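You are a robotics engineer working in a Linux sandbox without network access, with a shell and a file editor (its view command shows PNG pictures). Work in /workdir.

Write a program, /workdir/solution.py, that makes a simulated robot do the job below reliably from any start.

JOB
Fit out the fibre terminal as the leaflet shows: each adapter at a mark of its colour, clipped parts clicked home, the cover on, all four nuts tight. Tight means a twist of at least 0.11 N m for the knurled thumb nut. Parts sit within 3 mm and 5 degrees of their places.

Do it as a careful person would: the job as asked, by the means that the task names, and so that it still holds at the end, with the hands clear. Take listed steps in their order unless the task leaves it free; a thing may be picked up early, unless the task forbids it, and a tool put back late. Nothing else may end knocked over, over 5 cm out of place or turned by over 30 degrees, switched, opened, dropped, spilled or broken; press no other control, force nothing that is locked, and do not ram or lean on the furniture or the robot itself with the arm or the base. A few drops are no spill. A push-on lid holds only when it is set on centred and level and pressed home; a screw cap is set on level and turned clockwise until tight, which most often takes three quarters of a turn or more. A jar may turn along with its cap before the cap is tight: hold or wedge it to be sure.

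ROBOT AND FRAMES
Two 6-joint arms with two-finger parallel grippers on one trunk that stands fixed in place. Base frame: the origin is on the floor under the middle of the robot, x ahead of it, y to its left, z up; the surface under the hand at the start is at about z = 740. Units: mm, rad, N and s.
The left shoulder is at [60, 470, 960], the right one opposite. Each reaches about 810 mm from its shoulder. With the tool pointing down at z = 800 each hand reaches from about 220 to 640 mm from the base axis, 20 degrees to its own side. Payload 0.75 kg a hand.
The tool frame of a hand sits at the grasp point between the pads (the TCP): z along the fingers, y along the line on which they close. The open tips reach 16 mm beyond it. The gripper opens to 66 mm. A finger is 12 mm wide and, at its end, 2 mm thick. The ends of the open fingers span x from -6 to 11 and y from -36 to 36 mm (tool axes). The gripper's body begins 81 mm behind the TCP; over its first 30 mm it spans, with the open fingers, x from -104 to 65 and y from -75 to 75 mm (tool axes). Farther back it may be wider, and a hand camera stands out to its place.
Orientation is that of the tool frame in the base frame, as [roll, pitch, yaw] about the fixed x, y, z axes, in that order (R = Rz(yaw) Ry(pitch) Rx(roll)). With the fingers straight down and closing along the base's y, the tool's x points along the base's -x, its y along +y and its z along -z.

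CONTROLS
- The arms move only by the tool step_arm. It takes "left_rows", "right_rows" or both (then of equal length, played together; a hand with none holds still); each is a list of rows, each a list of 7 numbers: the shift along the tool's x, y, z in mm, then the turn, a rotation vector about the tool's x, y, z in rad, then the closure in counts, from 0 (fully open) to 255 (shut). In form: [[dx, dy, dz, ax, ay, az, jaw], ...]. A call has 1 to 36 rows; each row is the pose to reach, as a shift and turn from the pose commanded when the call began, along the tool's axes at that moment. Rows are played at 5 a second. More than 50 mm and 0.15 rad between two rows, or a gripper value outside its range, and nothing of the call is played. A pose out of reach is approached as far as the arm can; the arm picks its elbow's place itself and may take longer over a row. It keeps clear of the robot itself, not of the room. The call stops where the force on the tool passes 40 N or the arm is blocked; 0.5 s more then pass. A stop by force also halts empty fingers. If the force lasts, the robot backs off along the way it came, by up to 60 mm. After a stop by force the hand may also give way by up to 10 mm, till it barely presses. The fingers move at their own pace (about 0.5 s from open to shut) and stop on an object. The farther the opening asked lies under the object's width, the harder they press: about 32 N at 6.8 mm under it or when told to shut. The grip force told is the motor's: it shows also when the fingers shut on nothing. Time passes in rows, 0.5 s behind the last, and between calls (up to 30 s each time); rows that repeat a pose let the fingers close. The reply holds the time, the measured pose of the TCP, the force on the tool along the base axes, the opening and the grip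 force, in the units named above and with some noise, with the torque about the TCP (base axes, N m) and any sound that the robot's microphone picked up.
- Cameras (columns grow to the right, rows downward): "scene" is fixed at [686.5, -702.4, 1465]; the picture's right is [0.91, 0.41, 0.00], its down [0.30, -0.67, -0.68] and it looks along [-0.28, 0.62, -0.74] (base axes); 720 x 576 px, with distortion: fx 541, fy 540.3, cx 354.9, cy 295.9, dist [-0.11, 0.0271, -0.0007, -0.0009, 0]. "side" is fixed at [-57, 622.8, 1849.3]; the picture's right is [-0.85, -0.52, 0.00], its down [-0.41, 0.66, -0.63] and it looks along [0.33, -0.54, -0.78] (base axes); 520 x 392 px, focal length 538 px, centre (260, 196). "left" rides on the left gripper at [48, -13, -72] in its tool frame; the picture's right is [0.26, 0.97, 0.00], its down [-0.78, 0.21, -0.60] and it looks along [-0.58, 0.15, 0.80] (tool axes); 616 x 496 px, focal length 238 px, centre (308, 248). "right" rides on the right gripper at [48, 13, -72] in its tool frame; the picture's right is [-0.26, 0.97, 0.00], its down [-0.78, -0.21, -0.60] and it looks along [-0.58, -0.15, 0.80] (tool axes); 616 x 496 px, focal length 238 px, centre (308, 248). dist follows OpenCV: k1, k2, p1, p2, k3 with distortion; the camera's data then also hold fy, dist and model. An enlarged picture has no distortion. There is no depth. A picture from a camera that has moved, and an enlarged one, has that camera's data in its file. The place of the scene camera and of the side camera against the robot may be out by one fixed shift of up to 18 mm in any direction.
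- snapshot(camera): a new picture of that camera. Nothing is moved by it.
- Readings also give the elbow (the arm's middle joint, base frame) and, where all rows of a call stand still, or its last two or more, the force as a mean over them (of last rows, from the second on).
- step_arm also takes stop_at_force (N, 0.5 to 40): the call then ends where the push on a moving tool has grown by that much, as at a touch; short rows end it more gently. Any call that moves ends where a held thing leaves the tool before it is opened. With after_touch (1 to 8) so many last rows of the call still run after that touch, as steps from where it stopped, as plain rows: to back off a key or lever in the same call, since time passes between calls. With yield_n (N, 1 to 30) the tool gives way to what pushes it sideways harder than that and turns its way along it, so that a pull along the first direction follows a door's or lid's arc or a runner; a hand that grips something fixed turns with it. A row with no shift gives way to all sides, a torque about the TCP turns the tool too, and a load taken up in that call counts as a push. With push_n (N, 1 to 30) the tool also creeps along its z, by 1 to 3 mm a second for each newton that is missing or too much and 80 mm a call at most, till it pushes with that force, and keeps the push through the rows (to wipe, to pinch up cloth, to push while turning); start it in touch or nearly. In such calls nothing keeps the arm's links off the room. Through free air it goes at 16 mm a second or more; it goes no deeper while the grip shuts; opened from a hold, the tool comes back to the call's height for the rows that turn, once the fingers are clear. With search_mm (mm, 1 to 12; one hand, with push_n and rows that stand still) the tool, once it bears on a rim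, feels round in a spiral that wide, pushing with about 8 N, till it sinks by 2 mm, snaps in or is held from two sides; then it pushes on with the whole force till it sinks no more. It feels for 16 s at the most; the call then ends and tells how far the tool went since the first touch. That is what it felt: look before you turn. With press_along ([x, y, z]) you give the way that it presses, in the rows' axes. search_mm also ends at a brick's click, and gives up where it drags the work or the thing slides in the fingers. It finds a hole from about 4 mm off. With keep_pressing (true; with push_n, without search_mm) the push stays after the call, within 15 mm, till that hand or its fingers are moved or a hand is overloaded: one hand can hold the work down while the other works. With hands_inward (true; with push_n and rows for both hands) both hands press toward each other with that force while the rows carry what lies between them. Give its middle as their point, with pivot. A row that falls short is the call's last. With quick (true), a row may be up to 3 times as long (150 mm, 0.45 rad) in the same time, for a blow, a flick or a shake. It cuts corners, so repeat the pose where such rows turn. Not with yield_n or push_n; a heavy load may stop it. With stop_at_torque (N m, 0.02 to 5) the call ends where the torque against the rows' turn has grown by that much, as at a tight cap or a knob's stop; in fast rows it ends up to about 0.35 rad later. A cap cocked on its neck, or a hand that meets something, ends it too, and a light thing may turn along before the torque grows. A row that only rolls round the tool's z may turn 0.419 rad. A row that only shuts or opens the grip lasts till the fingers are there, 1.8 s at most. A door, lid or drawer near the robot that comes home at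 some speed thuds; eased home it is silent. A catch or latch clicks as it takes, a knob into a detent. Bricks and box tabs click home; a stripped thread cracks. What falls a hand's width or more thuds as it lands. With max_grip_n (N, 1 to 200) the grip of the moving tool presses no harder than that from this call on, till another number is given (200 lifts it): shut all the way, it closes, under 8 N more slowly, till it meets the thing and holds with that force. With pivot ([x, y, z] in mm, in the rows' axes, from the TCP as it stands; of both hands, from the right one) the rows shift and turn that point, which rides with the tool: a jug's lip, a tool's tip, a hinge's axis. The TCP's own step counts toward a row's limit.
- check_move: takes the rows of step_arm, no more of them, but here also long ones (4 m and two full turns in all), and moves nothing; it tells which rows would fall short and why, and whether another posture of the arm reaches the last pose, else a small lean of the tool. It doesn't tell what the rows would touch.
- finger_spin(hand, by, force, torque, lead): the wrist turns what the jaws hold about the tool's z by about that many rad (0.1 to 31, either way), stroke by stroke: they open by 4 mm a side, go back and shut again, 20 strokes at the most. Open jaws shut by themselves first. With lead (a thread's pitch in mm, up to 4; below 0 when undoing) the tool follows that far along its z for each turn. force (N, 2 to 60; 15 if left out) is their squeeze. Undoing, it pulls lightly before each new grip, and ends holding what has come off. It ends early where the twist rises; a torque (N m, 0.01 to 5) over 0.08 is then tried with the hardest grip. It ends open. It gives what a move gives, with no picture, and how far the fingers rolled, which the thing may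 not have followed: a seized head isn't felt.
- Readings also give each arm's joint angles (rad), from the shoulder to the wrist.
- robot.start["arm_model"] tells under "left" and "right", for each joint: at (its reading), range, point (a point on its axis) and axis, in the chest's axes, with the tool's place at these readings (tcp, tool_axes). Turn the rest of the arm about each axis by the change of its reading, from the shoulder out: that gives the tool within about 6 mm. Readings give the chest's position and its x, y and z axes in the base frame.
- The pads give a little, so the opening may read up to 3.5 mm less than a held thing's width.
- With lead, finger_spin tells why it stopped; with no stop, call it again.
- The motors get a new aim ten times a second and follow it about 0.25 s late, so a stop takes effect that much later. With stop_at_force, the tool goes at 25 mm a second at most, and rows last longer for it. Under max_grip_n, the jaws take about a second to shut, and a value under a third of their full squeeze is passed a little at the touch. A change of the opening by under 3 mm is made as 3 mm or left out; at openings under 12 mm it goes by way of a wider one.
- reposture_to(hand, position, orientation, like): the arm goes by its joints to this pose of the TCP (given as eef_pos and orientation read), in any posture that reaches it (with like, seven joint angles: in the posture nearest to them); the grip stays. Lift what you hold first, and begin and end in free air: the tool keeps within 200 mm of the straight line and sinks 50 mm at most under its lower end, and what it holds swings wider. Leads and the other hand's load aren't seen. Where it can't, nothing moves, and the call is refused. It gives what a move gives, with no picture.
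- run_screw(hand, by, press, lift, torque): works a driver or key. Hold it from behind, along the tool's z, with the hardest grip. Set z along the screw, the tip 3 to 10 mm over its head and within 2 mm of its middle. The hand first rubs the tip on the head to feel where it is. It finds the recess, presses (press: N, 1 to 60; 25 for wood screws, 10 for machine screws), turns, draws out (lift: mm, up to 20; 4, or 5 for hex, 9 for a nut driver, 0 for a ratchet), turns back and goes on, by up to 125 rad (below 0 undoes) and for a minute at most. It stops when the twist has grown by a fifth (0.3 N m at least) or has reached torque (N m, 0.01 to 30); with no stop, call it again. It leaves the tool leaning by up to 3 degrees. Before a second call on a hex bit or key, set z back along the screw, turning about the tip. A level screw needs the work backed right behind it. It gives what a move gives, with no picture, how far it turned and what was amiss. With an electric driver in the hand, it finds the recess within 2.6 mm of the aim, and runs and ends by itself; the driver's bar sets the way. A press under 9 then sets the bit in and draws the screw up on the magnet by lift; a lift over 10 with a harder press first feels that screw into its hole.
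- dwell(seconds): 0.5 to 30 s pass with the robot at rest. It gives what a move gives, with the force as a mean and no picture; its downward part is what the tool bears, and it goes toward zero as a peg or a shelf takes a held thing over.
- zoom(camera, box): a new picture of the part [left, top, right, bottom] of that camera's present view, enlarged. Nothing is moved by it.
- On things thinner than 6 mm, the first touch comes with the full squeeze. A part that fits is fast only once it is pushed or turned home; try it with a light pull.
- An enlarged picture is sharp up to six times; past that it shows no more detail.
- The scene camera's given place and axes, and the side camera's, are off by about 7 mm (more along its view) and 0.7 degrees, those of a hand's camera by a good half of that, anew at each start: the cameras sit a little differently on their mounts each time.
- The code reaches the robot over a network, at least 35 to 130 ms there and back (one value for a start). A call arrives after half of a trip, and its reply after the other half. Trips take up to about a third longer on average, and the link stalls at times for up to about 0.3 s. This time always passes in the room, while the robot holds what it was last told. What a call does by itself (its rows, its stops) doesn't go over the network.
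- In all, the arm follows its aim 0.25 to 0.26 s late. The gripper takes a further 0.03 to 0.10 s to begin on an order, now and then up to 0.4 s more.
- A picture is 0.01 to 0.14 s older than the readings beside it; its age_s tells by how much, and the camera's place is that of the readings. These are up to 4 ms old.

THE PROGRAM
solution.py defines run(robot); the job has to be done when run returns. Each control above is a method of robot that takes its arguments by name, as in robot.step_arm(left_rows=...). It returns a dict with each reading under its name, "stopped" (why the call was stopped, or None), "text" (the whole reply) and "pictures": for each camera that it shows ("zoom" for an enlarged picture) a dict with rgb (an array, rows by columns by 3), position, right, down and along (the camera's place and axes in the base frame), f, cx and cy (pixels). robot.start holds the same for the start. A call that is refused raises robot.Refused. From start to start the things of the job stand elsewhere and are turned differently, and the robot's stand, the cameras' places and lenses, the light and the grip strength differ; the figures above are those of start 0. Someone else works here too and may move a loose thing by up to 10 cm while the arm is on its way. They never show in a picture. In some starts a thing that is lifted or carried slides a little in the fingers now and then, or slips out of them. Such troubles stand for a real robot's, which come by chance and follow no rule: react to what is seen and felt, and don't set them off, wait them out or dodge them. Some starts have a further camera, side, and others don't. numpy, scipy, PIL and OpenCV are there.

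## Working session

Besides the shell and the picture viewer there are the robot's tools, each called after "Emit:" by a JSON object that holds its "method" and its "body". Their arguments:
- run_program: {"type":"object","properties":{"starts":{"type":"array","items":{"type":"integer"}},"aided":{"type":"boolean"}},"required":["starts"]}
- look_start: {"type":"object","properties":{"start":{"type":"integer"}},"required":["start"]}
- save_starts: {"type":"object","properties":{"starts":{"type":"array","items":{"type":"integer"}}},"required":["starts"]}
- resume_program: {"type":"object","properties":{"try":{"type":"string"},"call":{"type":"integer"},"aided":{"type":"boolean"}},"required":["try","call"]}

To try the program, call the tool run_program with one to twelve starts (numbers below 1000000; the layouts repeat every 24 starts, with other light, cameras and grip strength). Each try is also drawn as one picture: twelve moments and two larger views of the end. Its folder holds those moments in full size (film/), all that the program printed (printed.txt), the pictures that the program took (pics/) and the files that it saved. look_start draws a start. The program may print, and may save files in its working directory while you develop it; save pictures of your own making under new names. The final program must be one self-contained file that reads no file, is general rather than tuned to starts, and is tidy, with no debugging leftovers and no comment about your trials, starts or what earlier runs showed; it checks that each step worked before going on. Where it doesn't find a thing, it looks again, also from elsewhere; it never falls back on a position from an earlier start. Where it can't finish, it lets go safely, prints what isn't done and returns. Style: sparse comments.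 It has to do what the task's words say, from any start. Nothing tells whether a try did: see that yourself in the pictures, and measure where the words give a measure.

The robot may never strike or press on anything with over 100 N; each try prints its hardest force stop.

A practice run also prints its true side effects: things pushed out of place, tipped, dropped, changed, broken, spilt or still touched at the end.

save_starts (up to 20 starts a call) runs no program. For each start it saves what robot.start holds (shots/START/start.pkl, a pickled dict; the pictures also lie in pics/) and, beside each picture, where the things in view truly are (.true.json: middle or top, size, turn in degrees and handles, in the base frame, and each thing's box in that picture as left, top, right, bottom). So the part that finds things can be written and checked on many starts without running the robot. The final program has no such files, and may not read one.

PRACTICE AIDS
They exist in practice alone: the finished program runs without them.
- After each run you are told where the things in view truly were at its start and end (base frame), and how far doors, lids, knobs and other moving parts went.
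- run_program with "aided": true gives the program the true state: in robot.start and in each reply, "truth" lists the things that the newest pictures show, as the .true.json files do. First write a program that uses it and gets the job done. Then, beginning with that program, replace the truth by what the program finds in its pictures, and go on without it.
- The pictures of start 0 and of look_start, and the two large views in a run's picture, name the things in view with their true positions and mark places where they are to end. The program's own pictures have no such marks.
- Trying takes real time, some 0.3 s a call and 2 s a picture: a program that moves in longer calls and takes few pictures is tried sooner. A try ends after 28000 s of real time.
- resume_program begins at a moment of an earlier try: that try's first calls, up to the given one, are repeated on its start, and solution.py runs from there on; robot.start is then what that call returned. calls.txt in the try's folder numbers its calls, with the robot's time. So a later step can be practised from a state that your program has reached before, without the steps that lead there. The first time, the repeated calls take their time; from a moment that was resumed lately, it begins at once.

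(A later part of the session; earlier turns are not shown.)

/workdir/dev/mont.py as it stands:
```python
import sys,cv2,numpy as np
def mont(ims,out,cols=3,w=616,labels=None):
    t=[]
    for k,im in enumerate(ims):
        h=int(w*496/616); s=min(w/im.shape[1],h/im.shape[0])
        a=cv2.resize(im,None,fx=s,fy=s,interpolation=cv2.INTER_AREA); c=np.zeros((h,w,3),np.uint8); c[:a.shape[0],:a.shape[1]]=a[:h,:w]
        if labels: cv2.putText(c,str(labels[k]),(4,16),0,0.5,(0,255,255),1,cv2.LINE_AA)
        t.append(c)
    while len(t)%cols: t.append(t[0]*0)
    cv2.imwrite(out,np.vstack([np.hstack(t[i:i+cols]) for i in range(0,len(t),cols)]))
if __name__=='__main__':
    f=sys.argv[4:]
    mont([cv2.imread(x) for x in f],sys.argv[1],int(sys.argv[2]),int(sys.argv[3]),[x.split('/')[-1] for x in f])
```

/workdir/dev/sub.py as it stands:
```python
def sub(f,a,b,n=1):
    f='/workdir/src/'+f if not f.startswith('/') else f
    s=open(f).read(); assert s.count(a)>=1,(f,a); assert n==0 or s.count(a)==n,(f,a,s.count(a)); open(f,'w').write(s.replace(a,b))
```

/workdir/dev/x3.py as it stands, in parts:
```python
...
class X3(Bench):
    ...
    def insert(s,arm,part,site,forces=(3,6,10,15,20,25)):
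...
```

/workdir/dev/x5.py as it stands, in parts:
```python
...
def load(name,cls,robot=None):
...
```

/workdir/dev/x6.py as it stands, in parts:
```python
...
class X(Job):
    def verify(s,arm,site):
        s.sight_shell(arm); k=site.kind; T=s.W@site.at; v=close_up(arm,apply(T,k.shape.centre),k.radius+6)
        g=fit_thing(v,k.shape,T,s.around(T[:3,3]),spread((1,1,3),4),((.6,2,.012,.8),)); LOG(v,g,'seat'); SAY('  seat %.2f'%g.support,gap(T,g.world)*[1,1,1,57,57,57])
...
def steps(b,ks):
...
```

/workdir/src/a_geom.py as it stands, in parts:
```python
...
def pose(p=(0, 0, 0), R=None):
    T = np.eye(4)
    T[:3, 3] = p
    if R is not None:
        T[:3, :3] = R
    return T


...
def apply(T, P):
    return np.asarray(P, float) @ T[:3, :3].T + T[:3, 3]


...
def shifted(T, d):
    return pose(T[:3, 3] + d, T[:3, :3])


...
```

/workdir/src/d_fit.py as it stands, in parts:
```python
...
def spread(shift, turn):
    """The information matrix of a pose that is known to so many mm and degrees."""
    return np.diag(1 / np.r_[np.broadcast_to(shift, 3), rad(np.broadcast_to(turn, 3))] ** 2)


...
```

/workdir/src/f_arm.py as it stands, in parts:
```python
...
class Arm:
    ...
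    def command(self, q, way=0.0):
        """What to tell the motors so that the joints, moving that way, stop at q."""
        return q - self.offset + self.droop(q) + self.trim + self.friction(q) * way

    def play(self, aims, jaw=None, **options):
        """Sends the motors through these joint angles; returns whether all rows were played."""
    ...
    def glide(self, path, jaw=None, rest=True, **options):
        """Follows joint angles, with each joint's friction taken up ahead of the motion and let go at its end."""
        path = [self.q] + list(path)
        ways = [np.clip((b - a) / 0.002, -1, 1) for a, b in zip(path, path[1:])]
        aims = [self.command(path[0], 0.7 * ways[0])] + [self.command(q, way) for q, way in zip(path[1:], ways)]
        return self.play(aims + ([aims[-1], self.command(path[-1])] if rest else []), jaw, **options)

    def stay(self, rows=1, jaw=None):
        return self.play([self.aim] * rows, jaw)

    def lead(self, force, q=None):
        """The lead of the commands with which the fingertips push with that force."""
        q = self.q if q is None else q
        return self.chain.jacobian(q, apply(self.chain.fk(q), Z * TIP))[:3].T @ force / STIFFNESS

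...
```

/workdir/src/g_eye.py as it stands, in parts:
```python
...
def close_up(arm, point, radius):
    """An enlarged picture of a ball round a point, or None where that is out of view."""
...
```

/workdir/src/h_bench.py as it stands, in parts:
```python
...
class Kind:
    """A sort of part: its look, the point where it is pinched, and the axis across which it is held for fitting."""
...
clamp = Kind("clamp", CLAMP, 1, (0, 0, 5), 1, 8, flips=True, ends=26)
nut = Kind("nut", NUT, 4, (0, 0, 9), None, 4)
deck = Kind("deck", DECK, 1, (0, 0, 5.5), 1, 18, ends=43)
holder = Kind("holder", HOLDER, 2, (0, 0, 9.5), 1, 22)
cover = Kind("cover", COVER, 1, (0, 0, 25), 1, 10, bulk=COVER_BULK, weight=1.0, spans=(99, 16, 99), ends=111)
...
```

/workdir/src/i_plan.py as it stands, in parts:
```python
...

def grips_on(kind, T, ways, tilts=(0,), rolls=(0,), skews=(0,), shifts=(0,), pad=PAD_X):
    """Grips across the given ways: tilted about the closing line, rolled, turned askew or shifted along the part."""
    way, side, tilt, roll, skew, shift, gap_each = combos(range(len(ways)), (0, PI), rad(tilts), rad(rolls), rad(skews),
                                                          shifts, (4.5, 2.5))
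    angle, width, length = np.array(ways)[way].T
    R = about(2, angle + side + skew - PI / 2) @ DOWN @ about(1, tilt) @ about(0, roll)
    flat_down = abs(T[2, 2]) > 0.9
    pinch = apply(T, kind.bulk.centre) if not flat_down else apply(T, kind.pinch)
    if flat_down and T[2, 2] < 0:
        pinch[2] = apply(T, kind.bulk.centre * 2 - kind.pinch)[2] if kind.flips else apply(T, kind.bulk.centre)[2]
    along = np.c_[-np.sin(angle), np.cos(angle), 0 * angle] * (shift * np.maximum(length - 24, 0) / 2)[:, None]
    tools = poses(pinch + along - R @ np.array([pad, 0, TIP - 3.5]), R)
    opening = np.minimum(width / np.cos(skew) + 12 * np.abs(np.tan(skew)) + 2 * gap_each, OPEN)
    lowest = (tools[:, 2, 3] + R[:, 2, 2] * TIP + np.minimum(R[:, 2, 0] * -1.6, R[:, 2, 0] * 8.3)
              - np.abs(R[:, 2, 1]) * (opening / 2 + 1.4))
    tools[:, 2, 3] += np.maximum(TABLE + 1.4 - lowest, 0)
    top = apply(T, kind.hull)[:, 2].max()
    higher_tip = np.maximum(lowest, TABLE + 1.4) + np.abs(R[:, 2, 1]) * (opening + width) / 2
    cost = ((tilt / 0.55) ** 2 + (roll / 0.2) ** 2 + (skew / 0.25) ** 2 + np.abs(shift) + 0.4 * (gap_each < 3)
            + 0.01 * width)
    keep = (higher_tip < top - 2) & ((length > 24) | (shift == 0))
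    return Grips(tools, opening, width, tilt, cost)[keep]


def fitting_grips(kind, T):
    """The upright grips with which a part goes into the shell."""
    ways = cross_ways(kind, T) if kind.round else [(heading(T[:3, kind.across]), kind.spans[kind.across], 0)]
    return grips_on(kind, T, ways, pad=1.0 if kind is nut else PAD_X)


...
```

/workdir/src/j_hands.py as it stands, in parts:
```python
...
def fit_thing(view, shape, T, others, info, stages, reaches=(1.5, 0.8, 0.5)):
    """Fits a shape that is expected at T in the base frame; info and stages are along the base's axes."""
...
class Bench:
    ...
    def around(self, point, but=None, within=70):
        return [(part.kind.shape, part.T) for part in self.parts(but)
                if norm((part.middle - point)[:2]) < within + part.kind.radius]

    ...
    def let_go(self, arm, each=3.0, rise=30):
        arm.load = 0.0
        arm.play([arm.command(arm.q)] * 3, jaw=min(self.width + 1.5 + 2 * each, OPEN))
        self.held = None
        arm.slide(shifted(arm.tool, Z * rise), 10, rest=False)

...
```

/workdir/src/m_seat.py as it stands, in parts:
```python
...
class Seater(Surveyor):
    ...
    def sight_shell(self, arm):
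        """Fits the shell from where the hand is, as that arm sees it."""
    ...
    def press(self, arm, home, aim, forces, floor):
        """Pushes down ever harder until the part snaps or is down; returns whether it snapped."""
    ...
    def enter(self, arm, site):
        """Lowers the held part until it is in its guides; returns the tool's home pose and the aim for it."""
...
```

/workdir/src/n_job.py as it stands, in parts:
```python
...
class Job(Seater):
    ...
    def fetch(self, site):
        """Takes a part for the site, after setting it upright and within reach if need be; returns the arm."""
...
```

```bash
cd /workdir && ls runs | tail -1; grep -v '^$' runs/024*/printed.txt | grep -v dry | cut -c1-260
```

```text
024_start3
=== site 11 clamp call 162 t 0
carry clamp 1 33.00 [392. -64.]
pick clamp left miss [ 0.97 -0.38 -1.62] z -2.20 change [-0.27  0.85  0.  ]
  opening 13.20 13.70
  [172 step_arm] stopped in row 5 (left hand): the held thing left the tool; the commanded pose is now the measured one ['stopped in row 5 (left hand): the held thing left the tool; the commanded pose is now the measured one']
trouble the arm was stopped on its way
Traceback (most recent call last):
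  File "/workdir/dev/x6.py", line 30, in steps
    try: b.install(site); break
         ~~~~~~~~~^^^^^^
  File "/workdir/dev/x6.py", line 8, in install
    arm=s.fetch(site); home,aim=s.enter(arm,site); part=s.held
  File "/workdir/src/n_job.py", line 77, in fetch
    self.carry(part, route[0])
    ~~~~~~~~~~^^^^^^^^^^^^^^^^
  File "/workdir/src/j_hands.py", line 162, in carry
    self.travel(arm, shifted(move.release, Z * 6))
    ~~~~~~~~~~~^^^^^^^^^^^^^^^^^^^^^^^^^^^^^^^^^^^
  File "/workdir/src/j_hands.py", line 71, in travel
    self.go(arm, T, jaw)
    ~~~~~~~^^^^^^^^^^^^^
  File "/workdir/src/j_hands.py", line 100, in go
    raise Trouble("the arm was stopped on its way")
lib.Trouble: the arm was stopped on its way
pick nut right miss [0.27 0.74 0.37] z -2.28 change [1.57 0.68 0.  ]
  opening 17.80 18.50
  shell 0.87 [-0.03 -0.5   0.02 -0.31 -0.07 -0.05]
  held 0.88 0.68 [ 0.06  0.59  0.32 -0.39  0.16  0.02] [-1.26  3.05 -2.41  3.11  5.74 -5.15]
  tap [ 0.15 -0.4   4.63] entry 6.40 [-7.7 -6.6  6.3] []
   F 2 [ 0.16 -0.5   4.57] [-3.8 -3.8  9.5] []
   F 2 [ 0.16 -0.5   4.57] [-4.4 -4.4  9.1] []
grasp [ 0.21 -0.21 21.28]
start [0.22 0.37 4.56] q6 -0.90 lag [ 1.1  20.95  2.83 -3.89 -6.1   2.4 ] F [-4.4 -4.4  9.1] T [0.03 0.   0.  ] 17.50
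 turn [ 0.79 -0.12  4.4 ] q6 0.50 lag [ 1.46  5.25  0.47 -1.73 -0.8   8.7 ] F [-1.4 -1.8  2.6] T [ 0.16 -0.08  0.1 ] 17.50
 turn [ 1.43 -0.44  4.01] q6 1.90 lag [ 2.09  4.96  0.2  -1.86 -3.02  7.99] F [-5.9 -4.9  1.3] T [ 0.24 -0.26  0.12] 17.50
 turn [ 0.91 -0.64  3.9 ] q6 2.79 lag [ 1.12  5.77 -0.39 -1.91 -2.08 16.08] F [1.7 1.4 2.9] T [-0.02 -0.15  0.15] 17.50
open [ 0.57 -0.46  2.94] q6 2.79 lag [ 0.87  1.71 -7.01 -1.56  6.3   4.19] F [ 1.3  0.  -1. ] T [ 0.11 -0.07  0.09] 25.40
back [ 0.33 -1.14  3.27] q6 -2.80 lag [ 0.39  1.3  -4.95 -3.4   1.72 -0.04] F [ 5.3  4.2 -1.2] T [-0.15  0.   -0.07] 25.40
  nut 0.95 [ 1.23 -0.55  5.46  1.21  0.41 -2.78]
shut [ 0.24 -1.15  3.28] q6 -2.80 lag [ 0.27  1.25 -4.84 -3.45  1.81 -0.07] F [ 3.4  2.  -0.2] T [0.   0.15 0.02] 17.80
 turn [ 0.21 -1.1   3.21] q6 -1.40 lag [ 0.32  6.95 -2.6  -4.13  0.72  7.25] F [ 0.5 -0.3  1.8] T [ 0.19 -0.17  0.09] 17.80
 turn [ 0.74 -1.52  2.98] q6 -0.01 lag [-0.12  7.74 -4.76 -2.2   0.38 14.07] F [-3.  -3.6  2.2] T [-0.04  0.06  0.12] 17.80
 turn [ 1.14 -1.27  2.78] q6 1.39 lag [ 0.1   8.25 -5.69 -0.32  1.1  13.87] F [-1.1 -1.2  3.1] T [ 0.2  -0.17  0.08] 17.80
 turn [ 0.68 -1.77  2.44] q6 2.79 lag [-0.66  7.02 -3.75 -1.6  -1.29 10.34] F [2.5 0.7 2.7] T [-0.1  -0.05  0.19] 17.80
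open [ 0.17 -1.32  2.48] q6 2.79 lag [-0.79  2.81 -5.49 -1.36  1.02  3.56] F [-3.2 -3.6  0.6] T [ 0.13 -0.03 -0.01] 25.70
back [-0.41 -1.43  1.47] q6 -2.80 lag [-0.52  0.29 -4.22 -4.84  2.55 -0.11] F [ 1.4  3.1 -1. ] T [-0.03 -0.1  -0.08] 25.70
  nut 0.96 [ 1.03 -1.63  4.83  1.27  0.29  4.23]
shut [-0.08 -1.02  1.44] q6 -2.80 lag [ 0.4   0.56 -4.86 -4.71  3.8   0.13] F [6.6 4.7 0.6] T [-0.11  0.12 -0.02] 17.80
 turn [ 0.36 -0.95  1.26] q6 -1.40 lag [ 0.56  6.93 -2.99 -3.8   1.39  8.38] F [1.  0.2 2.4] T [ 0.23 -0.18  0.08] 17.80
 turn [ 0.53 -1.42  1.1 ] q6 -0.01 lag [ 0.05  8.74 -6.56 -3.22  3.21 14.26] F [0.6 0.1 1.1] T [ 0.01 -0.02  0.13] 17.80
 turn [ 0.89 -1.49  0.79] q6 1.39 lag [-0.76  7.89 -5.35  0.26  0.83 12.04] F [-2.6 -2.   0.3] T [ 0.19 -0.12  0.14] 17.80
 turn [ 0.56 -0.8   0.6 ] q6 2.79 lag [ 0.47  6.67 -2.52 -2.03  0.8  15.18] F [3.1 1.3 1.8] T [0.06 0.07 0.12] 17.80
open [ 0.35 -1.22  0.56] q6 2.80 lag [ 0.17  2.51 -5.23 -3.    0.64  1.9 ] F [-0.2  0.2  0.7] T [ 0.02  0.11 -0.04] 25.70
back [ 0.46 -1.22 -1.26] q6 -2.80 lag [-0.38 -0.72 -5.5  -1.16  3.63 -5.06] F [ 2.8  2.9 -1.4] T [-0.03  0.13 -0.16] 25.70
  nut 0.95 [ 1.31 -1.21  4.09  1.12  0.54  4.5 ]
shut [ 0.47 -1.21 -1.18] q6 -2.80 lag [-0.28 -0.55 -5.52 -1.36  3.54 -3.69] F [3.7 2.8 0.2] T [ 0.    0.08 -0.17] 17.80
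 turn [ 0.52 -1.21 -1.33] q6 -1.40 lag [ 1.29  7.99 -5.08 -6.    2.17 11.91] F [-1.6 -1.7  0.9] T [ 0.2  -0.18  0.12] 17.80
 turn [ 1.28 -1.96 -1.4 ] q6 -0.00 lag [ 0.76  9.36 -7.51 -4.04 -0.04  8.73] F [-9.6 -7.8 -0.5] T [ 0.2  -0.13  0.11] 17.80
 turn [ 0.79 -1.65 -1.75] q6 1.40 lag [ 0.17  8.95 -7.71 -3.33  3.08  8.5 ] F [-7.  -5.7 -0.6] T [ 0.23 -0.24  0.09] 17.80
 turn [ 0.32 -1.64 -2.15] q6 2.79 lag [-0.52  7.8  -5.61 -3.25  2.29 12.57] F [-2.5 -3.   3. ] T [-0.01 -0.09  0.17] 17.80
open [-0.02 -1.25 -2.13] q6 2.80 lag [-0.47  3.86 -7.69 -2.93  4.22  2.22] F [1.1 0.5 0.5] T [ 0.    0.1  -0.02] 25.70
back [ 3.03  1.16 -2.78] q6 -2.79 lag [ 6.12  1.33 -5.1  -1.15  2.07 -6.98] F [ 6.1  3.8 -0.3] T [-0.17  0.19 -0.31] 25.70
  nut 0.45 [-2.17 -1.43 -3.72 -2.77 11.47 -2.47]
shut [ 1.5   0.43 -2.95] q6 -2.80 lag [ 3.13  1.01 -5.06 -1.41  4.14 -3.79] F [ 2.2  0.8 -0.3] T [ 0.04  0.14 -0.16] 17.50
 turn [ 3.53  0.09 -3.13] q6 -1.40 lag [ 5.64  7.95 -5.1  -1.73 -1.86 10.48] F [ 0.2 -0.1  1.8] T [ 0.05 -0.08  0.15] 17.80
 turn [ 2.4  -1.37 -3.25] q6 -0.01 lag [ 2.97  9.41 -7.87 -3.68 -0.84 15.78] F [-2.6 -2.4  2.2] T [0.   0.07 0.14] 17.50
 turn [ 2.42 -0.8  -3.49] q6 1.39 lag [ 0.89  9.01 -7.48  3.9   0.96 19.04] F [-4.5 -4.4  3. ] T [0.1  0.18 0.57] 17.50
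 turn [-3.   -5.84 -3.51] q6 2.77 lag [-9.47  7.37 -3.27 -5.18 -6.15 31.85] F [-3.3 -2.   3.1] T [0.45 0.1  0.83] 17.50
tight
  shell 0.12 [ -7.65 -18.95  -0.6    0.04   0.16   3.78]
Traceback (most recent call last):
  File "solution.py", line 31, in run
    b.let_go(arm); b.loose.remove([p for p in b.loose if p.kind is nut and norm(p.middle-b.W[:3,3])==min(norm(q.middle-b.W[:3,3]) for q in b.loose if q.kind is nut)][0]); b.verify(arm,site)
                                                                                                                                                                           ~~~~~~~~^^^^^^^^^^
  File "/workdir/dev/x6.py", line 5, in verify
    s.sight_shell(arm); k=site.kind; T=s.W@site.at; v=close_up(arm,apply(T,k.shape.centre),k.radius+6)
    ~~~~~~~~~~~~~^^^^^
  File "/workdir/src/m_seat.py", line 23, in sight_shell
    raise Lost(self.shell)
lib.Lost: the shell is not where it should be
```

```bash
cd /workdir/dev && python3 - <<'E'
from sub import sub
sub('i_plan.py','shifts=(0,), pad=PAD_X):','shifts=(0,), pad=PAD_X, floor=1.2):')
sub('i_plan.py','np.maximum(TABLE + 1.4 - lowest, 0)','np.maximum(TABLE + floor - lowest, 0)')
sub('i_plan.py','np.maximum(lowest, TABLE + 1.4)','np.maximum(lowest, TABLE + floor)')
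sub('i_plan.py','pad=1.0 if kind is nut','pad=0.5 if kind is nut')
sub('h_bench.py','holder = Kind("holder", HOLDER, 2, (0, 0, 9.5)','holder = Kind("holder", HOLDER, 2, (0, 0, 12)')
E
cd .. && cat > solution.py <<'E'
import sys; sys.path.insert(0,'/workdir/dev')
from x6 import *
def run(robot):
  try:
    b=load('/workdir/runs/021_start3/s02.pkl',X,robot)
    steps(b,[11]); assert b.sites[11].done
    site=b.sites[12]; arm=b.fetch(site); home,aim=b.enter(arm,site); b.press(arm,home,aim,(2,),-2)
    S=b.W@site.at; SAY('grasp',b.grasp[:3,3])
    g=b.grasp[:3,3].copy(); turned_=0
    lag=lambda:(arm.aim-arm.command(arm.q))*1000
    def rep(tag): SAY(tag,'%.2f'%turned_,apply(inv(S),apply(arm.tool,g)),'q6 %.3f'%arm.q[5],'lag',lag().round(1),'F',arm.force,'T',arm.torque,arm.opening)
    rep('start')
    def qs(q6,z):
        R=home[:3,:3]@rot(Z*(q6-arm.chain.ik(home)[5])); return arm.chain.ik(pose(S[:3,3]+Z*z-R@g,R))
    z0=apply(inv(S),apply(arm.tool,g))[2]
    zz=lambda:z0-0.8*turned_/2/PI
    def look():
        v=close_up(arm,S[:3,3]+Z*(zz()+7),18); f=fit_thing(v,NUT,shifted(S,Z*zz()),b.around(S[:3,3]),spread((1,1,3),4),((.6,2,.012,.8),)); LOG(v,f,'nut'); SAY('  nut %.2f'%f.support,gap(S,f.world)*[1,1,1,57,57,57])
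    def back():
        arm.play([arm.command(qs(arm.q[5],zz()))]*3,jaw=26)
        arm.glide([qs(a,zz()) for a in np.linspace(arm.q[5],-2.8,42)[1:]]); look(); arm.stay(4,jaw=0); rep('shut')
    while turned_<28:
        q6=arm.q[5]; n=min(2.8,q6+28.1-turned_)
        ok=arm.play([arm.command(qs(a,zz()-.8*(a-q6)/2/PI))+arm.lead(-Z*3) for a in np.linspace(q6,n,int((n-q6)/.14)+2)[1:]],stop_at_torque=0.1)
        turned_+=arm.q[5]-q6; rep('fast')
        if arm.q[5]>2.6: back()
    hi=0; step=0.15
    for k in range(170):
        q6=arm.q[5]; a=(arm.aim[5]+arm.offset[5])+step
        arm.play([arm.command(qs(a,zz()))+arm.lead(-Z*3)]); turned_+=arm.q[5]-q6
        SAY('%.2f z%.1f lag%.1f T%.2f'%(turned_,apply(inv(S),apply(arm.tool,g))[2],lag()[5],arm.torque[2]))
        hi=hi+1 if lag()[5]>17 else 0
        if hi>=2: break
        if arm.q[5]>2.6: back()
    b.sight_shell(arm)
    for F in (3,3,3,8,8,8,8,14,14,14,14,14):
        q6=arm.q[5]; a=(arm.aim[5]+arm.offset[5])+0.015
        arm.play([arm.command(qs(a,zz()))+arm.lead(-Z*F)]*2); turned_+=arm.q[5]-q6; rep('F%d'%F); b.sight_shell(arm)
    arm.play([arm.command(qs(arm.q[5],zz()))]*2); b.let_go(arm); b.verify(arm,site)
  except Exception: traceback.print_exc(file=sys.stdout)
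  print('\n'*1500)
E
```

```text
(no output)
```

Emit:
{"method": "resume_program", "body": {"try": "021_start3", "call": 162}}

```text
start 3: the program ran to its end; ended at 647 s after 132 calls; force stops 0; side effects: none; picture: runs/025_start3/film.png
truly, at the start (base frame, mm): terminal shell middle [461.0, -176.0, 764.0], turned -91.0 degrees; cable clamp middle [581.0, 45.0, 744.0], turned 78.0 degrees; splice deck middle [483.0, 61.0, 745.0], turned 96.0 degrees; clear terminal cover middle [486.0, -431.0, 757.0], turned 173.0 degrees; blue adapter middle [410.0, -3.0, 745.0], turned -74.0 degrees; blue adapter middle [294.0, -266.0, 745.0], turned 46.0 degrees; green adapter middle [295.0, -133.0, 745.0], turned -126.0 degrees; green adapter middle [313.0, -457.0, 745.0], turned -3.0 degrees; blue adapter middle [278.0, -199.0, 745.0], turned -1.0 degrees; green adapter middle [344.0, -241.0, 745.0], turned 29.0 degrees; cable grommet middle [591.0, -125.0, 746.0], turned 147.0 degrees; cable grommet middle [324.0, -354.0, 746.0], turned 104.0 degrees; fibre spool middle [305.0, 98.0, 748.0], turned 164.0 degrees; fibre spool middle [385.0, 131.0, 748.0], turned 42.0 degrees; splitter module middle [326.0, -12.0, 746.0], turned -2.0 degrees; knurled thumb nut middle [620.0, -187.0, 747.0], turned 167.0 degrees
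truly, at the end (base frame, mm): terminal shell middle [438.0, -217.0, 764.0], turned -92.0 degrees; cable clamp middle [478.0, -162.0, 756.0], turned 88.0 degrees; splice deck middle [483.0, 61.0, 745.0], turned 96.0 degrees; clear terminal cover middle [486.0, -431.0, 757.0], turned 173.0 degrees; blue adapter middle [410.0, -3.0, 745.0], turned -74.0 degrees; blue adapter middle [294.0, -266.0, 745.0], turned 46.0 degrees; green adapter middle [295.0, -133.0, 745.0], turned -126.0 degrees; green adapter middle [313.0, -457.0, 745.0], turned -3.0 degrees; blue adapter middle [278.0, -199.0, 745.0], turned -1.0 degrees; green adapter middle [344.0, -241.0, 745.0], turned 29.0 degrees; cable grommet middle [591.0, -125.0, 746.0], turned 147.0 degrees; cable grommet middle [324.0, -354.0, 746.0], turned 104.0 degrees; fibre spool middle [430.0, -147.0, 753.0], turned -68.0 degrees; fibre spool middle [429.0, -191.0, 753.0], turned 175.0 degrees; splitter module middle [326.0, -12.0, 746.0], turned -2.0 degrees; knurled thumb nut middle [620.0, -187.0, 747.0], turned 167.0 degrees
4 -0.41 -0.28 -0.16 -0.15  0.02]
F14 29.60 [ 2.94 -0.69 -2.13] q6 0.788 lag [ 4.5 28.4 11.8 -0.4 -8.1 12.5] F [ 3.8  1.9 11.9] T [-0.11  0.07  0.21] 16.80
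  shell 0.78 [-0.17  0.02  0.23  0.02  0.08 -0.01]
F14 29.62 [ 2.81 -0.64 -2.17] q6 0.802 lag [ 4.5 28.7 11.2 -0.8 -6.8 16.5] F [ 2.8  0.7 12.4] T [-0.15  0.15  0.19] 16.80
  shell 0.79 [ 0.07  0.32 -0.07 -0.02  0.02 -0.02]
F14 29.64 [ 2.83 -0.67 -2.17] q6 0.823 lag [ 4.4 28.7 11.1 -0.7 -6.7 14.4] F [ 3.5  2.6 13.3] T [-0.1   0.08  0.21] 16.80
  shell 0.82 [-0.04 -0.14  0.26  0.07  0.07 -0.  ]
F14 29.66 [ 2.72 -0.55 -2.19] q6 0.847 lag [ 4.3 29.  10.6 -0.4 -5.3  8.4] F [ 3.3  2.2 13.6] T [-0.15  0.1   0.19] 16.80
  shell 0.82 [ 0.31  0.21 -0.06  0.03  0.01 -0.04]
F14 29.67 [ 2.7  -0.57 -2.12] q6 0.858 lag [ 4.9 29.2 10.4 -2.  -5.2 16.1] F [ 4.   2.  12.7] T [-0.11  0.06  0.22] 16.80
  shell 0.83 [-0.37 -0.27  0.08 -0.05 -0.06  0.04]
  shell 0.81 [-1.22  0.51 -0.02 -0.12  0.01  0.02]
  seat 0.90 [ 0.09 -0.26  1.   -0.36 -0.47  0.5 ]
```

```bash
cd /workdir && ls runs | tail -1; grep -v '^$' runs/025*/printed.txt | grep -v dry | cut -c1-220 | awk '/^[0-9]/{printf "%s | ",$0; next} {print}'
```

```text
025_start3
=== site 11 clamp call 162 t 0
carry clamp 1 33.00 [392. -64.]
pick clamp left miss [-1.37 -0.38 -0.23] z -2.34 change [-0.29  0.85 -0.  ]
  opening 13.20 13.70
trouble the clamp lies a little differently
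pick clamp right miss [-0.48  1.55  1.67] z -0.30 change [-0.06  0.49  0.  ]
  opening 12.90 13.70
  shell 0.84 [ 0.02 -0.3  -0.23 -0.1  -0.01 -0.05]
  held 0.83 0.89 [ 0.75 -0.35 -0.97 -1.71 -0.16  0.15] [ 1.22 -0.53 -2.2  -1.39 -1.79  0.37]
  tap [-0.82 -0.65 10.61] entry 14 [-0.8 -1.3  2.9] []
   F 4 [-0.04  0.07  5.74] [-5.1 -4.5  3.5] []
   F 4 [0.44 0.34 0.03] [-6.7 -5.   3.8] []
   F 4 [ 0.33  0.14 -0.21] [-8.6 -6.5 11.7] []
   F 8 [ 0.26 -0.09 -0.26] [-1.4 -0.2 14.5] []
  shell 0.82 [ 0.31 -0.8   0.12  0.04  0.1  -0.01]
  seat 0.97 [-0.   -0.14  0.36  2.48  0.16 -0.1 ]
pick nut right miss [-0.09 -1.51  0.45] z -2.43 change [1.5  0.57 0.  ]
  opening 17.50 18.50
  shell 0.85 [-0.09 -0.01 -0.16 -0.08 -0.12 -0.01]
  held 0.76 0.71 [ 0.27  1.36  1.44  1.97 -0.33 -0.09] [-1.14  1.79  1.1   3.19  5.11 -3.08]
  tap [-2.   -1.42  2.76] entry 6.40 [-1.9 -0.4  2.6] []
   F 2 [-1.98 -1.51  2.74] [6.4 3.4 9.2] []
grasp [-1.21 -0.5  19.92]
start 0.00 [-2.1   1.53  2.66] q6 -0.872 lag [ 2.5 20.4  6.3 -1.2 -3.   1.7] F [6.4 3.4 9.2] T [-0.12  0.18  0.07] 17.50
fast 3.66 [ 2.16 -1.71  2.43] q6 2.789 lag [ 0.9 12.6 -8.8  1.1  0.3 11.6] F [-0.1 -0.2  2.2] T [0.06 0.23 0.13] 16.50
  nut 0.95 [ 1.36 -0.36  5.83  1.32  0.24 -7.17]
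shut 3.66 [ 0.3  -0.69  3.67] q6 -2.804 lag [ 0.8  3.4 -1.5 -3.3 -4.   3.7] F [-0.6  0.   0.6] T [-0.01  0.04 -0.04] 16.80
fast 9.25 [ 0.77 -0.89  2.61] q6 2.784 lag [ 1.  13.6 -7.3 -2.1  4.  16.7] F [-8.6 -6.7  0.1] T [ 0.13 -0.03  0.15] 16.50
  nut 0.96 [ 1.36 -0.15  5.24  1.48 -0.53 -2.32]
shut 9.25 [0.28 0.07 2.91] q6 -2.799 lag [ 1.1  6.5 -7.8 -1.5  5.6 -1.7] F [-3.6 -2.4  0.2] T [-0.02 -0.14 -0.03] 16.80
fast 14.84 [-0.37 -0.46  2.15] q6 2.791 lag [ 0.1 10.5 -0.1 -2.5  0.7 10. ] F [-4.6 -4.   1.4] T [0.09 0.06 0.14] 16.80
  nut 0.96 [ 0.67 -0.18  4.4   1.39  0.07 -4.09]
shut 14.84 [ 0.07 -0.51  2.99] q6 -2.802 lag [ 0.   7.4 -6.7 -1.4  1.8  1.7] F [-0.8 -0.7 -0.3] T [0.   0.15 0.  ] 17.20
fast 20.43 [ 0.08 -0.96  1.68] q6 2.784 lag [ 0.1 12.7 -3.7 -2.5  1.  16.5] F [-8.9 -6.3  2.6] T [0.1  0.   0.12] 16.80
  nut 0.96 [ 0.65 -0.46  3.76  1.46  0.47 -6.44]
shut 20.43 [-0.12 -0.05  1.88] q6 -2.802 lag [ 0.3  5.7 -4.6 -1.5  2.2  1.8] F [-1.2  0.  -0.5] T [0.01 0.17 0.01] 16.80
fast 26.01 [ 0.27 -0.51  0.5 ] q6 2.786 lag [ 0.8 10.6 -1.3 -2.1  0.2 14.9] F [1.5 0.3 2.8] T [0.07 0.33 0.09] 16.80
  nut 0.50 [ 0.28 -5.36 -8.03 -9.37 -0.07  1.28]
shut 26.01 [ 2.03  0.33 -0.12] q6 -2.801 lag [ 3.1  3.8 -5.9  0.5  0.8  0.3] F [-4.4 -4.7  0.2] T [ 0.15 -0.05 -0.14] 16.80
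fast 28.09 [ 2.36  0.05 -1.87] q6 -0.724 lag [ 4.5  6.4 -0.8 -2.1 -0.9  9.1] F [5.9 3.9 3.3] T [-0.06  0.11  0.14] 16.80
28.24 z-1.9 lag9.5 T0.09 | 28.39 z-1.9 lag8.8 T0.11 | 28.54 z-2.3 lag11.7 T0.11 | 28.70 z-2.3 lag8.2 T0.16 | 28.85 z-2.1 lag12.1 T0.16 | 29.00 z-2.0 lag12.7 T0.18 | 29.15 z-2.0 lag9.8 T0.17 | 29.30 z-1.9 lag18.1 T0.13 | 29.45 z-2.0 lag19.6 T0.16 |   shell 0.79 [ 1.06 -0.67  0.68  0.75  0.55 -0.74]
F3 29.48 [ 3.02 -0.87 -1.92] q6 0.660 lag [ 4.3  8.2 -4.2 -2.3 -2.7 12.1] F [-5.1 -4.6  0.2] T [0.07 0.15 0.14] 16.80
  shell 0.77 [ 0.53 -0.37 -0.06  0.22  0.1  -0.26]
F3 29.49 [ 2.95 -0.87 -2.07] q6 0.677 lag [ 4.2  7.7 -3.8 -2.3 -2.7 12.8] F [-4.2 -4.4  1.6] T [0.09 0.12 0.17] 16.80
  shell 0.78 [-0.22 -0.1  -0.   -0.22 -0.12  0.01]
F3 29.51 [ 2.99 -0.9  -2.08] q6 0.695 lag [ 4.3  7.8 -3.9 -2.4 -2.8 13.5] F [-4.8 -4.5  1.7] T [0.17 0.05 0.18] 16.80
  shell 0.80 [-0.01  0.16  0.18 -0.17 -0.1   0.05]
F8 29.53 [ 2.94 -0.82 -2.03] q6 0.713 lag [ 4.3 17.2  3.3 -1.4 -5.3 14. ] F [-10.6  -8.1   5.3] T [ 0.32 -0.09  0.15] 16.80
  shell 0.80 [ 0.04 -0.01 -0.21 -0.15 -0.12  0.06]
F8 29.55 [ 2.96 -0.83 -2.07] q6 0.735 lag [ 4.3 16.3  5.  -1.5 -7.3  9.8] F [-9.8 -7.8  5.1] T [ 0.25 -0.08  0.12] 16.80
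  shell 0.80 [ 0.1   0.1   0.01 -0.05 -0.05 -0.02]
F8 29.56 [ 2.88 -0.82 -2.06] q6 0.746 lag [ 4.3 16.4  4.9 -1.5 -7.  17.6] F [2.5 0.8 6.6] T [-0.12  0.11  0.18] 16.80
  shell 0.77 [ 0.19  0.25 -0.01 -0.1  -0.08  0.04]
F8 29.58 [ 2.89 -0.82 -2.08] q6 0.767 lag [ 4.3 16.   5.7 -1.7 -7.8 15. ] F [-10.8  -8.9   5.8] T [ 0.26 -0.1   0.12] 16.80
  shell 0.76 [-0.04 -0.41 -0.28 -0.16 -0.15  0.02]
F14 29.60 [ 2.94 -0.69 -2.13] q6 0.788 lag [ 4.5 28.4 11.8 -0.4 -8.1 12.5] F [ 3.8  1.9 11.9] T [-0.11  0.07  0.21] 16.80
  shell 0.78 [-0.17  0.02  0.23  0.02  0.08 -0.01]
F14 29.62 [ 2.81 -0.64 -2.17] q6 0.802 lag [ 4.5 28.7 11.2 -0.8 -6.8 16.5] F [ 2.8  0.7 12.4] T [-0.15  0.15  0.19] 16.80
  shell 0.79 [ 0.07  0.32 -0.07 -0.02  0.02 -0.02]
F14 29.64 [ 2.83 -0.67 -2.17] q6 0.823 lag [ 4.4 28.7 11.1 -0.7 -6.7 14.4] F [ 3.5  2.6 13.3] T [-0.1   0.08  0.21] 16.80
  shell 0.82 [-0.04 -0.14  0.26  0.07  0.07 -0.  ]
F14 29.66 [ 2.72 -0.55 -2.19] q6 0.847 lag [ 4.3 29.  10.6 -0.4 -5.3  8.4] F [ 3.3  2.2 13.6] T [-0.15  0.1   0.19] 16.80
  shell 0.82 [ 0.31  0.21 -0.06  0.03  0.01 -0.04]
F14 29.67 [ 2.7  -0.57 -2.12] q6 0.858 lag [ 4.9 29.2 10.4 -2.  -5.2 16.1] F [ 4.   2.  12.7] T [-0.11  0.06  0.22] 16.80
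  shell 0.83 [-0.37 -0.27  0.08 -0.05 -0.06  0.04]
  shell 0.81 [-1.22  0.51 -0.02 -0.12  0.01  0.02]
  seat 0.90 [ 0.09 -0.26  1.   -0.36 -0.47  0.5 ]
```

```bash
cd /workdir/runs/025_start3 && python3 ../../dev/mont.py /tmp/m.jpg 4 420 $(ls dbg/*.jpg | sed -n '8,16p;29,31p')
```

```text
(no output)
```

View /tmp/m.jpg

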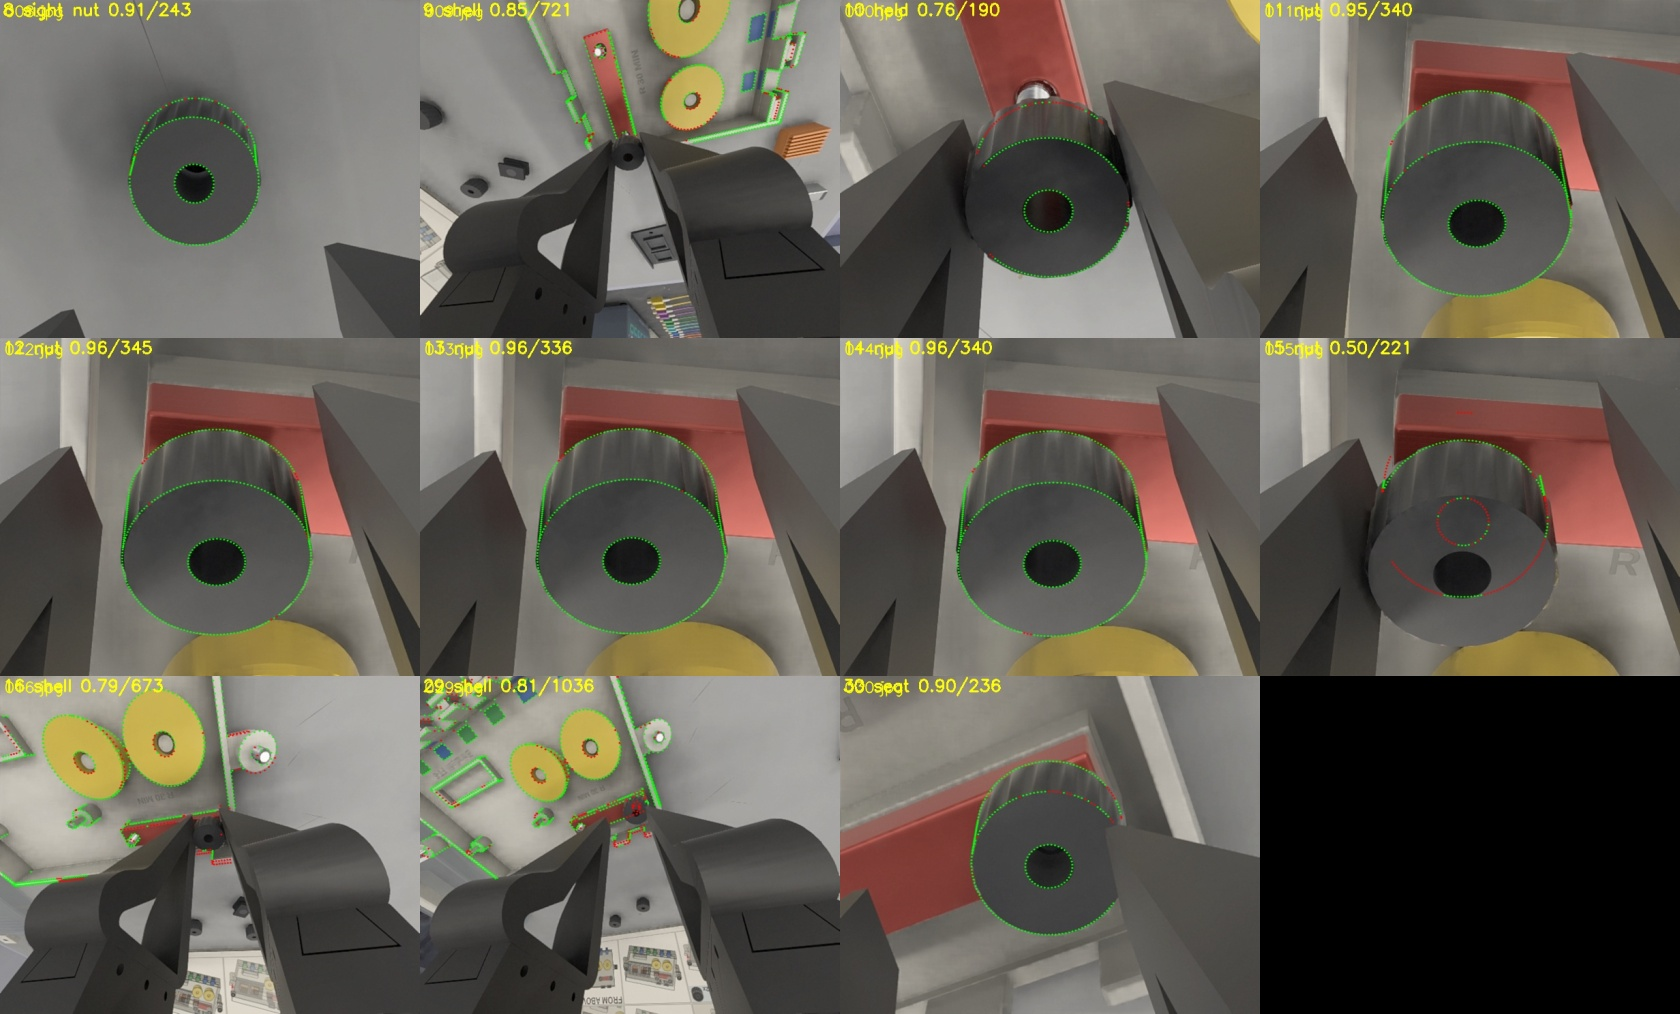

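```bash
cd /workdir/dev && python3 - <<'E'
from sub import sub
sub('i_plan.py','pad=0.5 if kind is nut','pad=1.0 if kind is nut')
sub('h_bench.py','nut = Kind("nut", NUT, 4, (0, 0, 9)','nut = Kind("nut", NUT, 4, (0, 0, 11)')
E
cd .. && cat > solution.py <<'E'
import sys; sys.path.insert(0,'/workdir/dev')
from x6 import *
def run(robot):
  try:
    b=load('/workdir/runs/021_start3/s02.pkl',X,robot)
    steps(b,[11]); assert b.sites[11].done
    site=b.sites[12]; arm=b.fetch(site); home,aim=b.enter(arm,site); b.press(arm,home,aim,(2,),-2)
    S=b.W@site.at; SAY('grasp',b.grasp[:3,3])
    g=b.grasp[:3,3].copy(); turned_=0
    lag=lambda:(arm.aim-arm.command(arm.q))*1000
    def rep(tag): SAY(tag,'%.2f'%turned_,apply(inv(S),apply(arm.tool,g)),'q6 %.3f'%arm.q[5],'lag',lag().round(1),'F',arm.force,'T',arm.torque,arm.opening)
    rep('start')
    def qs(q6,z):
        R=home[:3,:3]@rot(Z*(q6-arm.chain.ik(home)[5])); return arm.chain.ik(pose(S[:3,3]+Z*z-R@g,R))
    zz=lambda:max(5.0-0.8*turned_/2/PI,0)
    def look():
        v=close_up(arm,S[:3,3]+Z*(zz()+7),18); f=fit_thing(v,NUT,shifted(S,Z*zz()),b.around(S[:3,3]),spread((3,3,1),1),((1.5,.5,.004,1.2),(.6,.5,.004,.6))); LOG(v,f,'nut'); SAY('  nut %.2f'%f.support,gap(S,f.world)*[1,1,1,57,57,57],'in tool',apply(inv(v.tool),f.world[:3,3]))
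    def back():
        arm.play([arm.command(qs(arm.q[5],zz()))]*3,jaw=26); g[:]=(0.8,0,20.3+3.5)
        arm.glide([qs(a,zz()) for a in np.linspace(arm.q[5],-2.8,42)[1:]]); look(); arm.stay(4,jaw=0); rep('shut')
    while turned_<33:
        q6=arm.q[5]; n=min(2.8,q6+33.1-turned_)
        ok=arm.play([arm.command(qs(a,zz()-.8*(a-q6)/2/PI))+arm.lead(-Z*3) for a in np.linspace(q6,n,int((n-q6)/.14)+2)[1:]],stop_at_torque=0.1)
        turned_+=arm.q[5]-q6; rep('fast')
        if arm.q[5]>2.6: back()
    b.sight_shell(arm); W0=b.W.copy()
    for k in range(40):
        q6=arm.q[5]; a=(arm.aim[5]+arm.offset[5])
        ok=arm.play([arm.command(qs(a+.05*j,zz()))+arm.lead(-Z*6) for j in range(1,7)],stop_at_torque=0.1); turned_+=arm.q[5]-q6
        rep('slow')
        if not ok or lag()[5]>24: break
        if k%2==1:
            b.sight_shell(arm)
            if abs(gap(W0,b.W)[5])>.05: break
        if arm.q[5]>2.5: back()
    b.sight_shell(arm)
    for F in (6,6,6,6,12,12,12,12,18,18,18,18):
        q6=arm.q[5]; a=(arm.aim[5]+arm.offset[5])+0.015
        arm.play([arm.command(qs(a,zz()))+arm.lead(-Z*F)]*2); turned_+=arm.q[5]-q6; rep('F%d'%F); b.sight_shell(arm)
    arm.play([arm.command(qs(arm.q[5],zz()))]*2); b.let_go(arm); b.verify(arm,site)
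  except Exception: traceback.print_exc(file=sys.stdout)
  print('\n'*1500)
E
```

```text
(no output)
```

Emit:
{"method": "resume_program", "body": {"try": "021_start3", "call": 162}}

```text
start 3: the program ran to its end; ended at 804 s after 216 calls; force stops 0; side effects: none; picture: runs/026_start3/film.png
truly, at the start (base frame, mm): terminal shell middle [461.0, -176.0, 764.0], turned -91.0 degrees; cable clamp middle [581.0, 45.0, 744.0], turned 78.0 degrees; splice deck middle [483.0, 61.0, 745.0], turned 96.0 degrees; clear terminal cover middle [486.0, -431.0, 757.0], turned 173.0 degrees; blue adapter middle [410.0, -3.0, 745.0], turned -74.0 degrees; blue adapter middle [294.0, -266.0, 745.0], turned 46.0 degrees; green adapter middle [295.0, -133.0, 745.0], turned -126.0 degrees; green adapter middle [313.0, -457.0, 745.0], turned -3.0 degrees; blue adapter middle [278.0, -199.0, 745.0], turned -1.0 degrees; green adapter middle [344.0, -241.0, 745.0], turned 29.0 degrees; cable grommet middle [591.0, -125.0, 746.0], turned 147.0 degrees; cable grommet middle [324.0, -354.0, 746.0], turned 104.0 degrees; fibre spool middle [305.0, 98.0, 748.0], turned 164.0 degrees; fibre spool middle [385.0, 131.0, 748.0], turned 42.0 degrees; splitter module middle [326.0, -12.0, 746.0], turned -2.0 degrees; knurled thumb nut middle [620.0, -187.0, 747.0], turned 167.0 degrees
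truly, at the end (base frame, mm): terminal shell middle [439.0, -220.0, 764.0], turned -88.0 degrees; cable clamp middle [475.0, -163.0, 756.0], turned 92.0 degrees; splice deck middle [483.0, 61.0, 745.0], turned 96.0 degrees; clear terminal cover middle [486.0, -431.0, 757.0], turned 173.0 degrees; blue adapter middle [410.0, -3.0, 745.0], turned -74.0 degrees; blue adapter middle [294.0, -266.0, 745.0], turned 46.0 degrees; green adapter middle [295.0, -133.0, 745.0], turned -126.0 degrees; green adapter middle [313.0, -457.0, 745.0], turned -3.0 degrees; blue adapter middle [278.0, -199.0, 745.0], turned -1.0 degrees; green adapter middle [344.0, -241.0, 745.0], turned 29.0 degrees; cable grommet middle [591.0, -125.0, 746.0], turned 147.0 degrees; cable grommet middle [324.0, -354.0, 746.0], turned 104.0 degrees; fibre spool middle [427.0, -151.0, 753.0], turned -65.0 degrees; fibre spool middle [428.0, -195.0, 753.0], turned 178.0 degrees; splitter module middle [326.0, -12.0, 746.0], turned -2.0 degrees; knurled thumb nut middle [620.0, -187.0, 747.0], turned 167.0 degrees
-0.06 -0.   -0.03]
F12 45.08 [ 2.05 -3.11 -0.96] q6 -0.027 lag [ -1.5  24.8   9.   -3.7 -10.5  18. ] F [ 0.9  0.7 13.2] T [-0.33  0.04  0.23] 16.50
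  shell 0.84 [-0.02  0.    0.03  0.02 -0.01 -0.03]
F18 45.10 [ 2.1  -3.09 -1.01] q6 -0.003 lag [-2.3 37.2 15.3 -5.3 -9.8  6.6] F [-5.5 -2.5 16.8] T [-0.08  0.13  0.15] 16.50
  shell 0.85 [ 0.17  0.17  0.09  0.04 -0.01  0.04]
F18 45.11 [ 2.02 -2.95 -1.02] q6 0.006 lag [-2.2 39.  11.6 -4.7 -4.9 10.6] F [ 1.6  1.5 17. ] T [-0.16  0.14  0.19] 16.50
  shell 0.85 [-0.02 -0.04 -0.13 -0.07  0.02  0.05]
F18 45.12 [ 2.03 -3.03 -1.01] q6 0.018 lag [ -2.2  35.4  18.8  -4.8 -13.   11. ] F [-7.5 -5.1 16.3] T [-0.01 -0.14  0.19] 16.50
  shell 0.85 [-0.03  0.    0.12 -0.03  0.02  0.02]
F18 45.14 [ 1.94 -2.97 -0.99] q6 0.035 lag [-2.4 38.3 13.1 -4.6 -6.7  6.2] F [ 3.6  1.8 17.1] T [-0.18  0.16  0.2 ] 16.50
  shell 0.84 [-0.09  0.12 -0.09  0.06 -0.05 -0.06]
  shell 0.83 [ 0.19 -0.13  0.1   0.05 -0.02 -0.05]
  seat 0.93 [ 0.13 -0.03  0.67 -0.66 -1.32  1.79]
```

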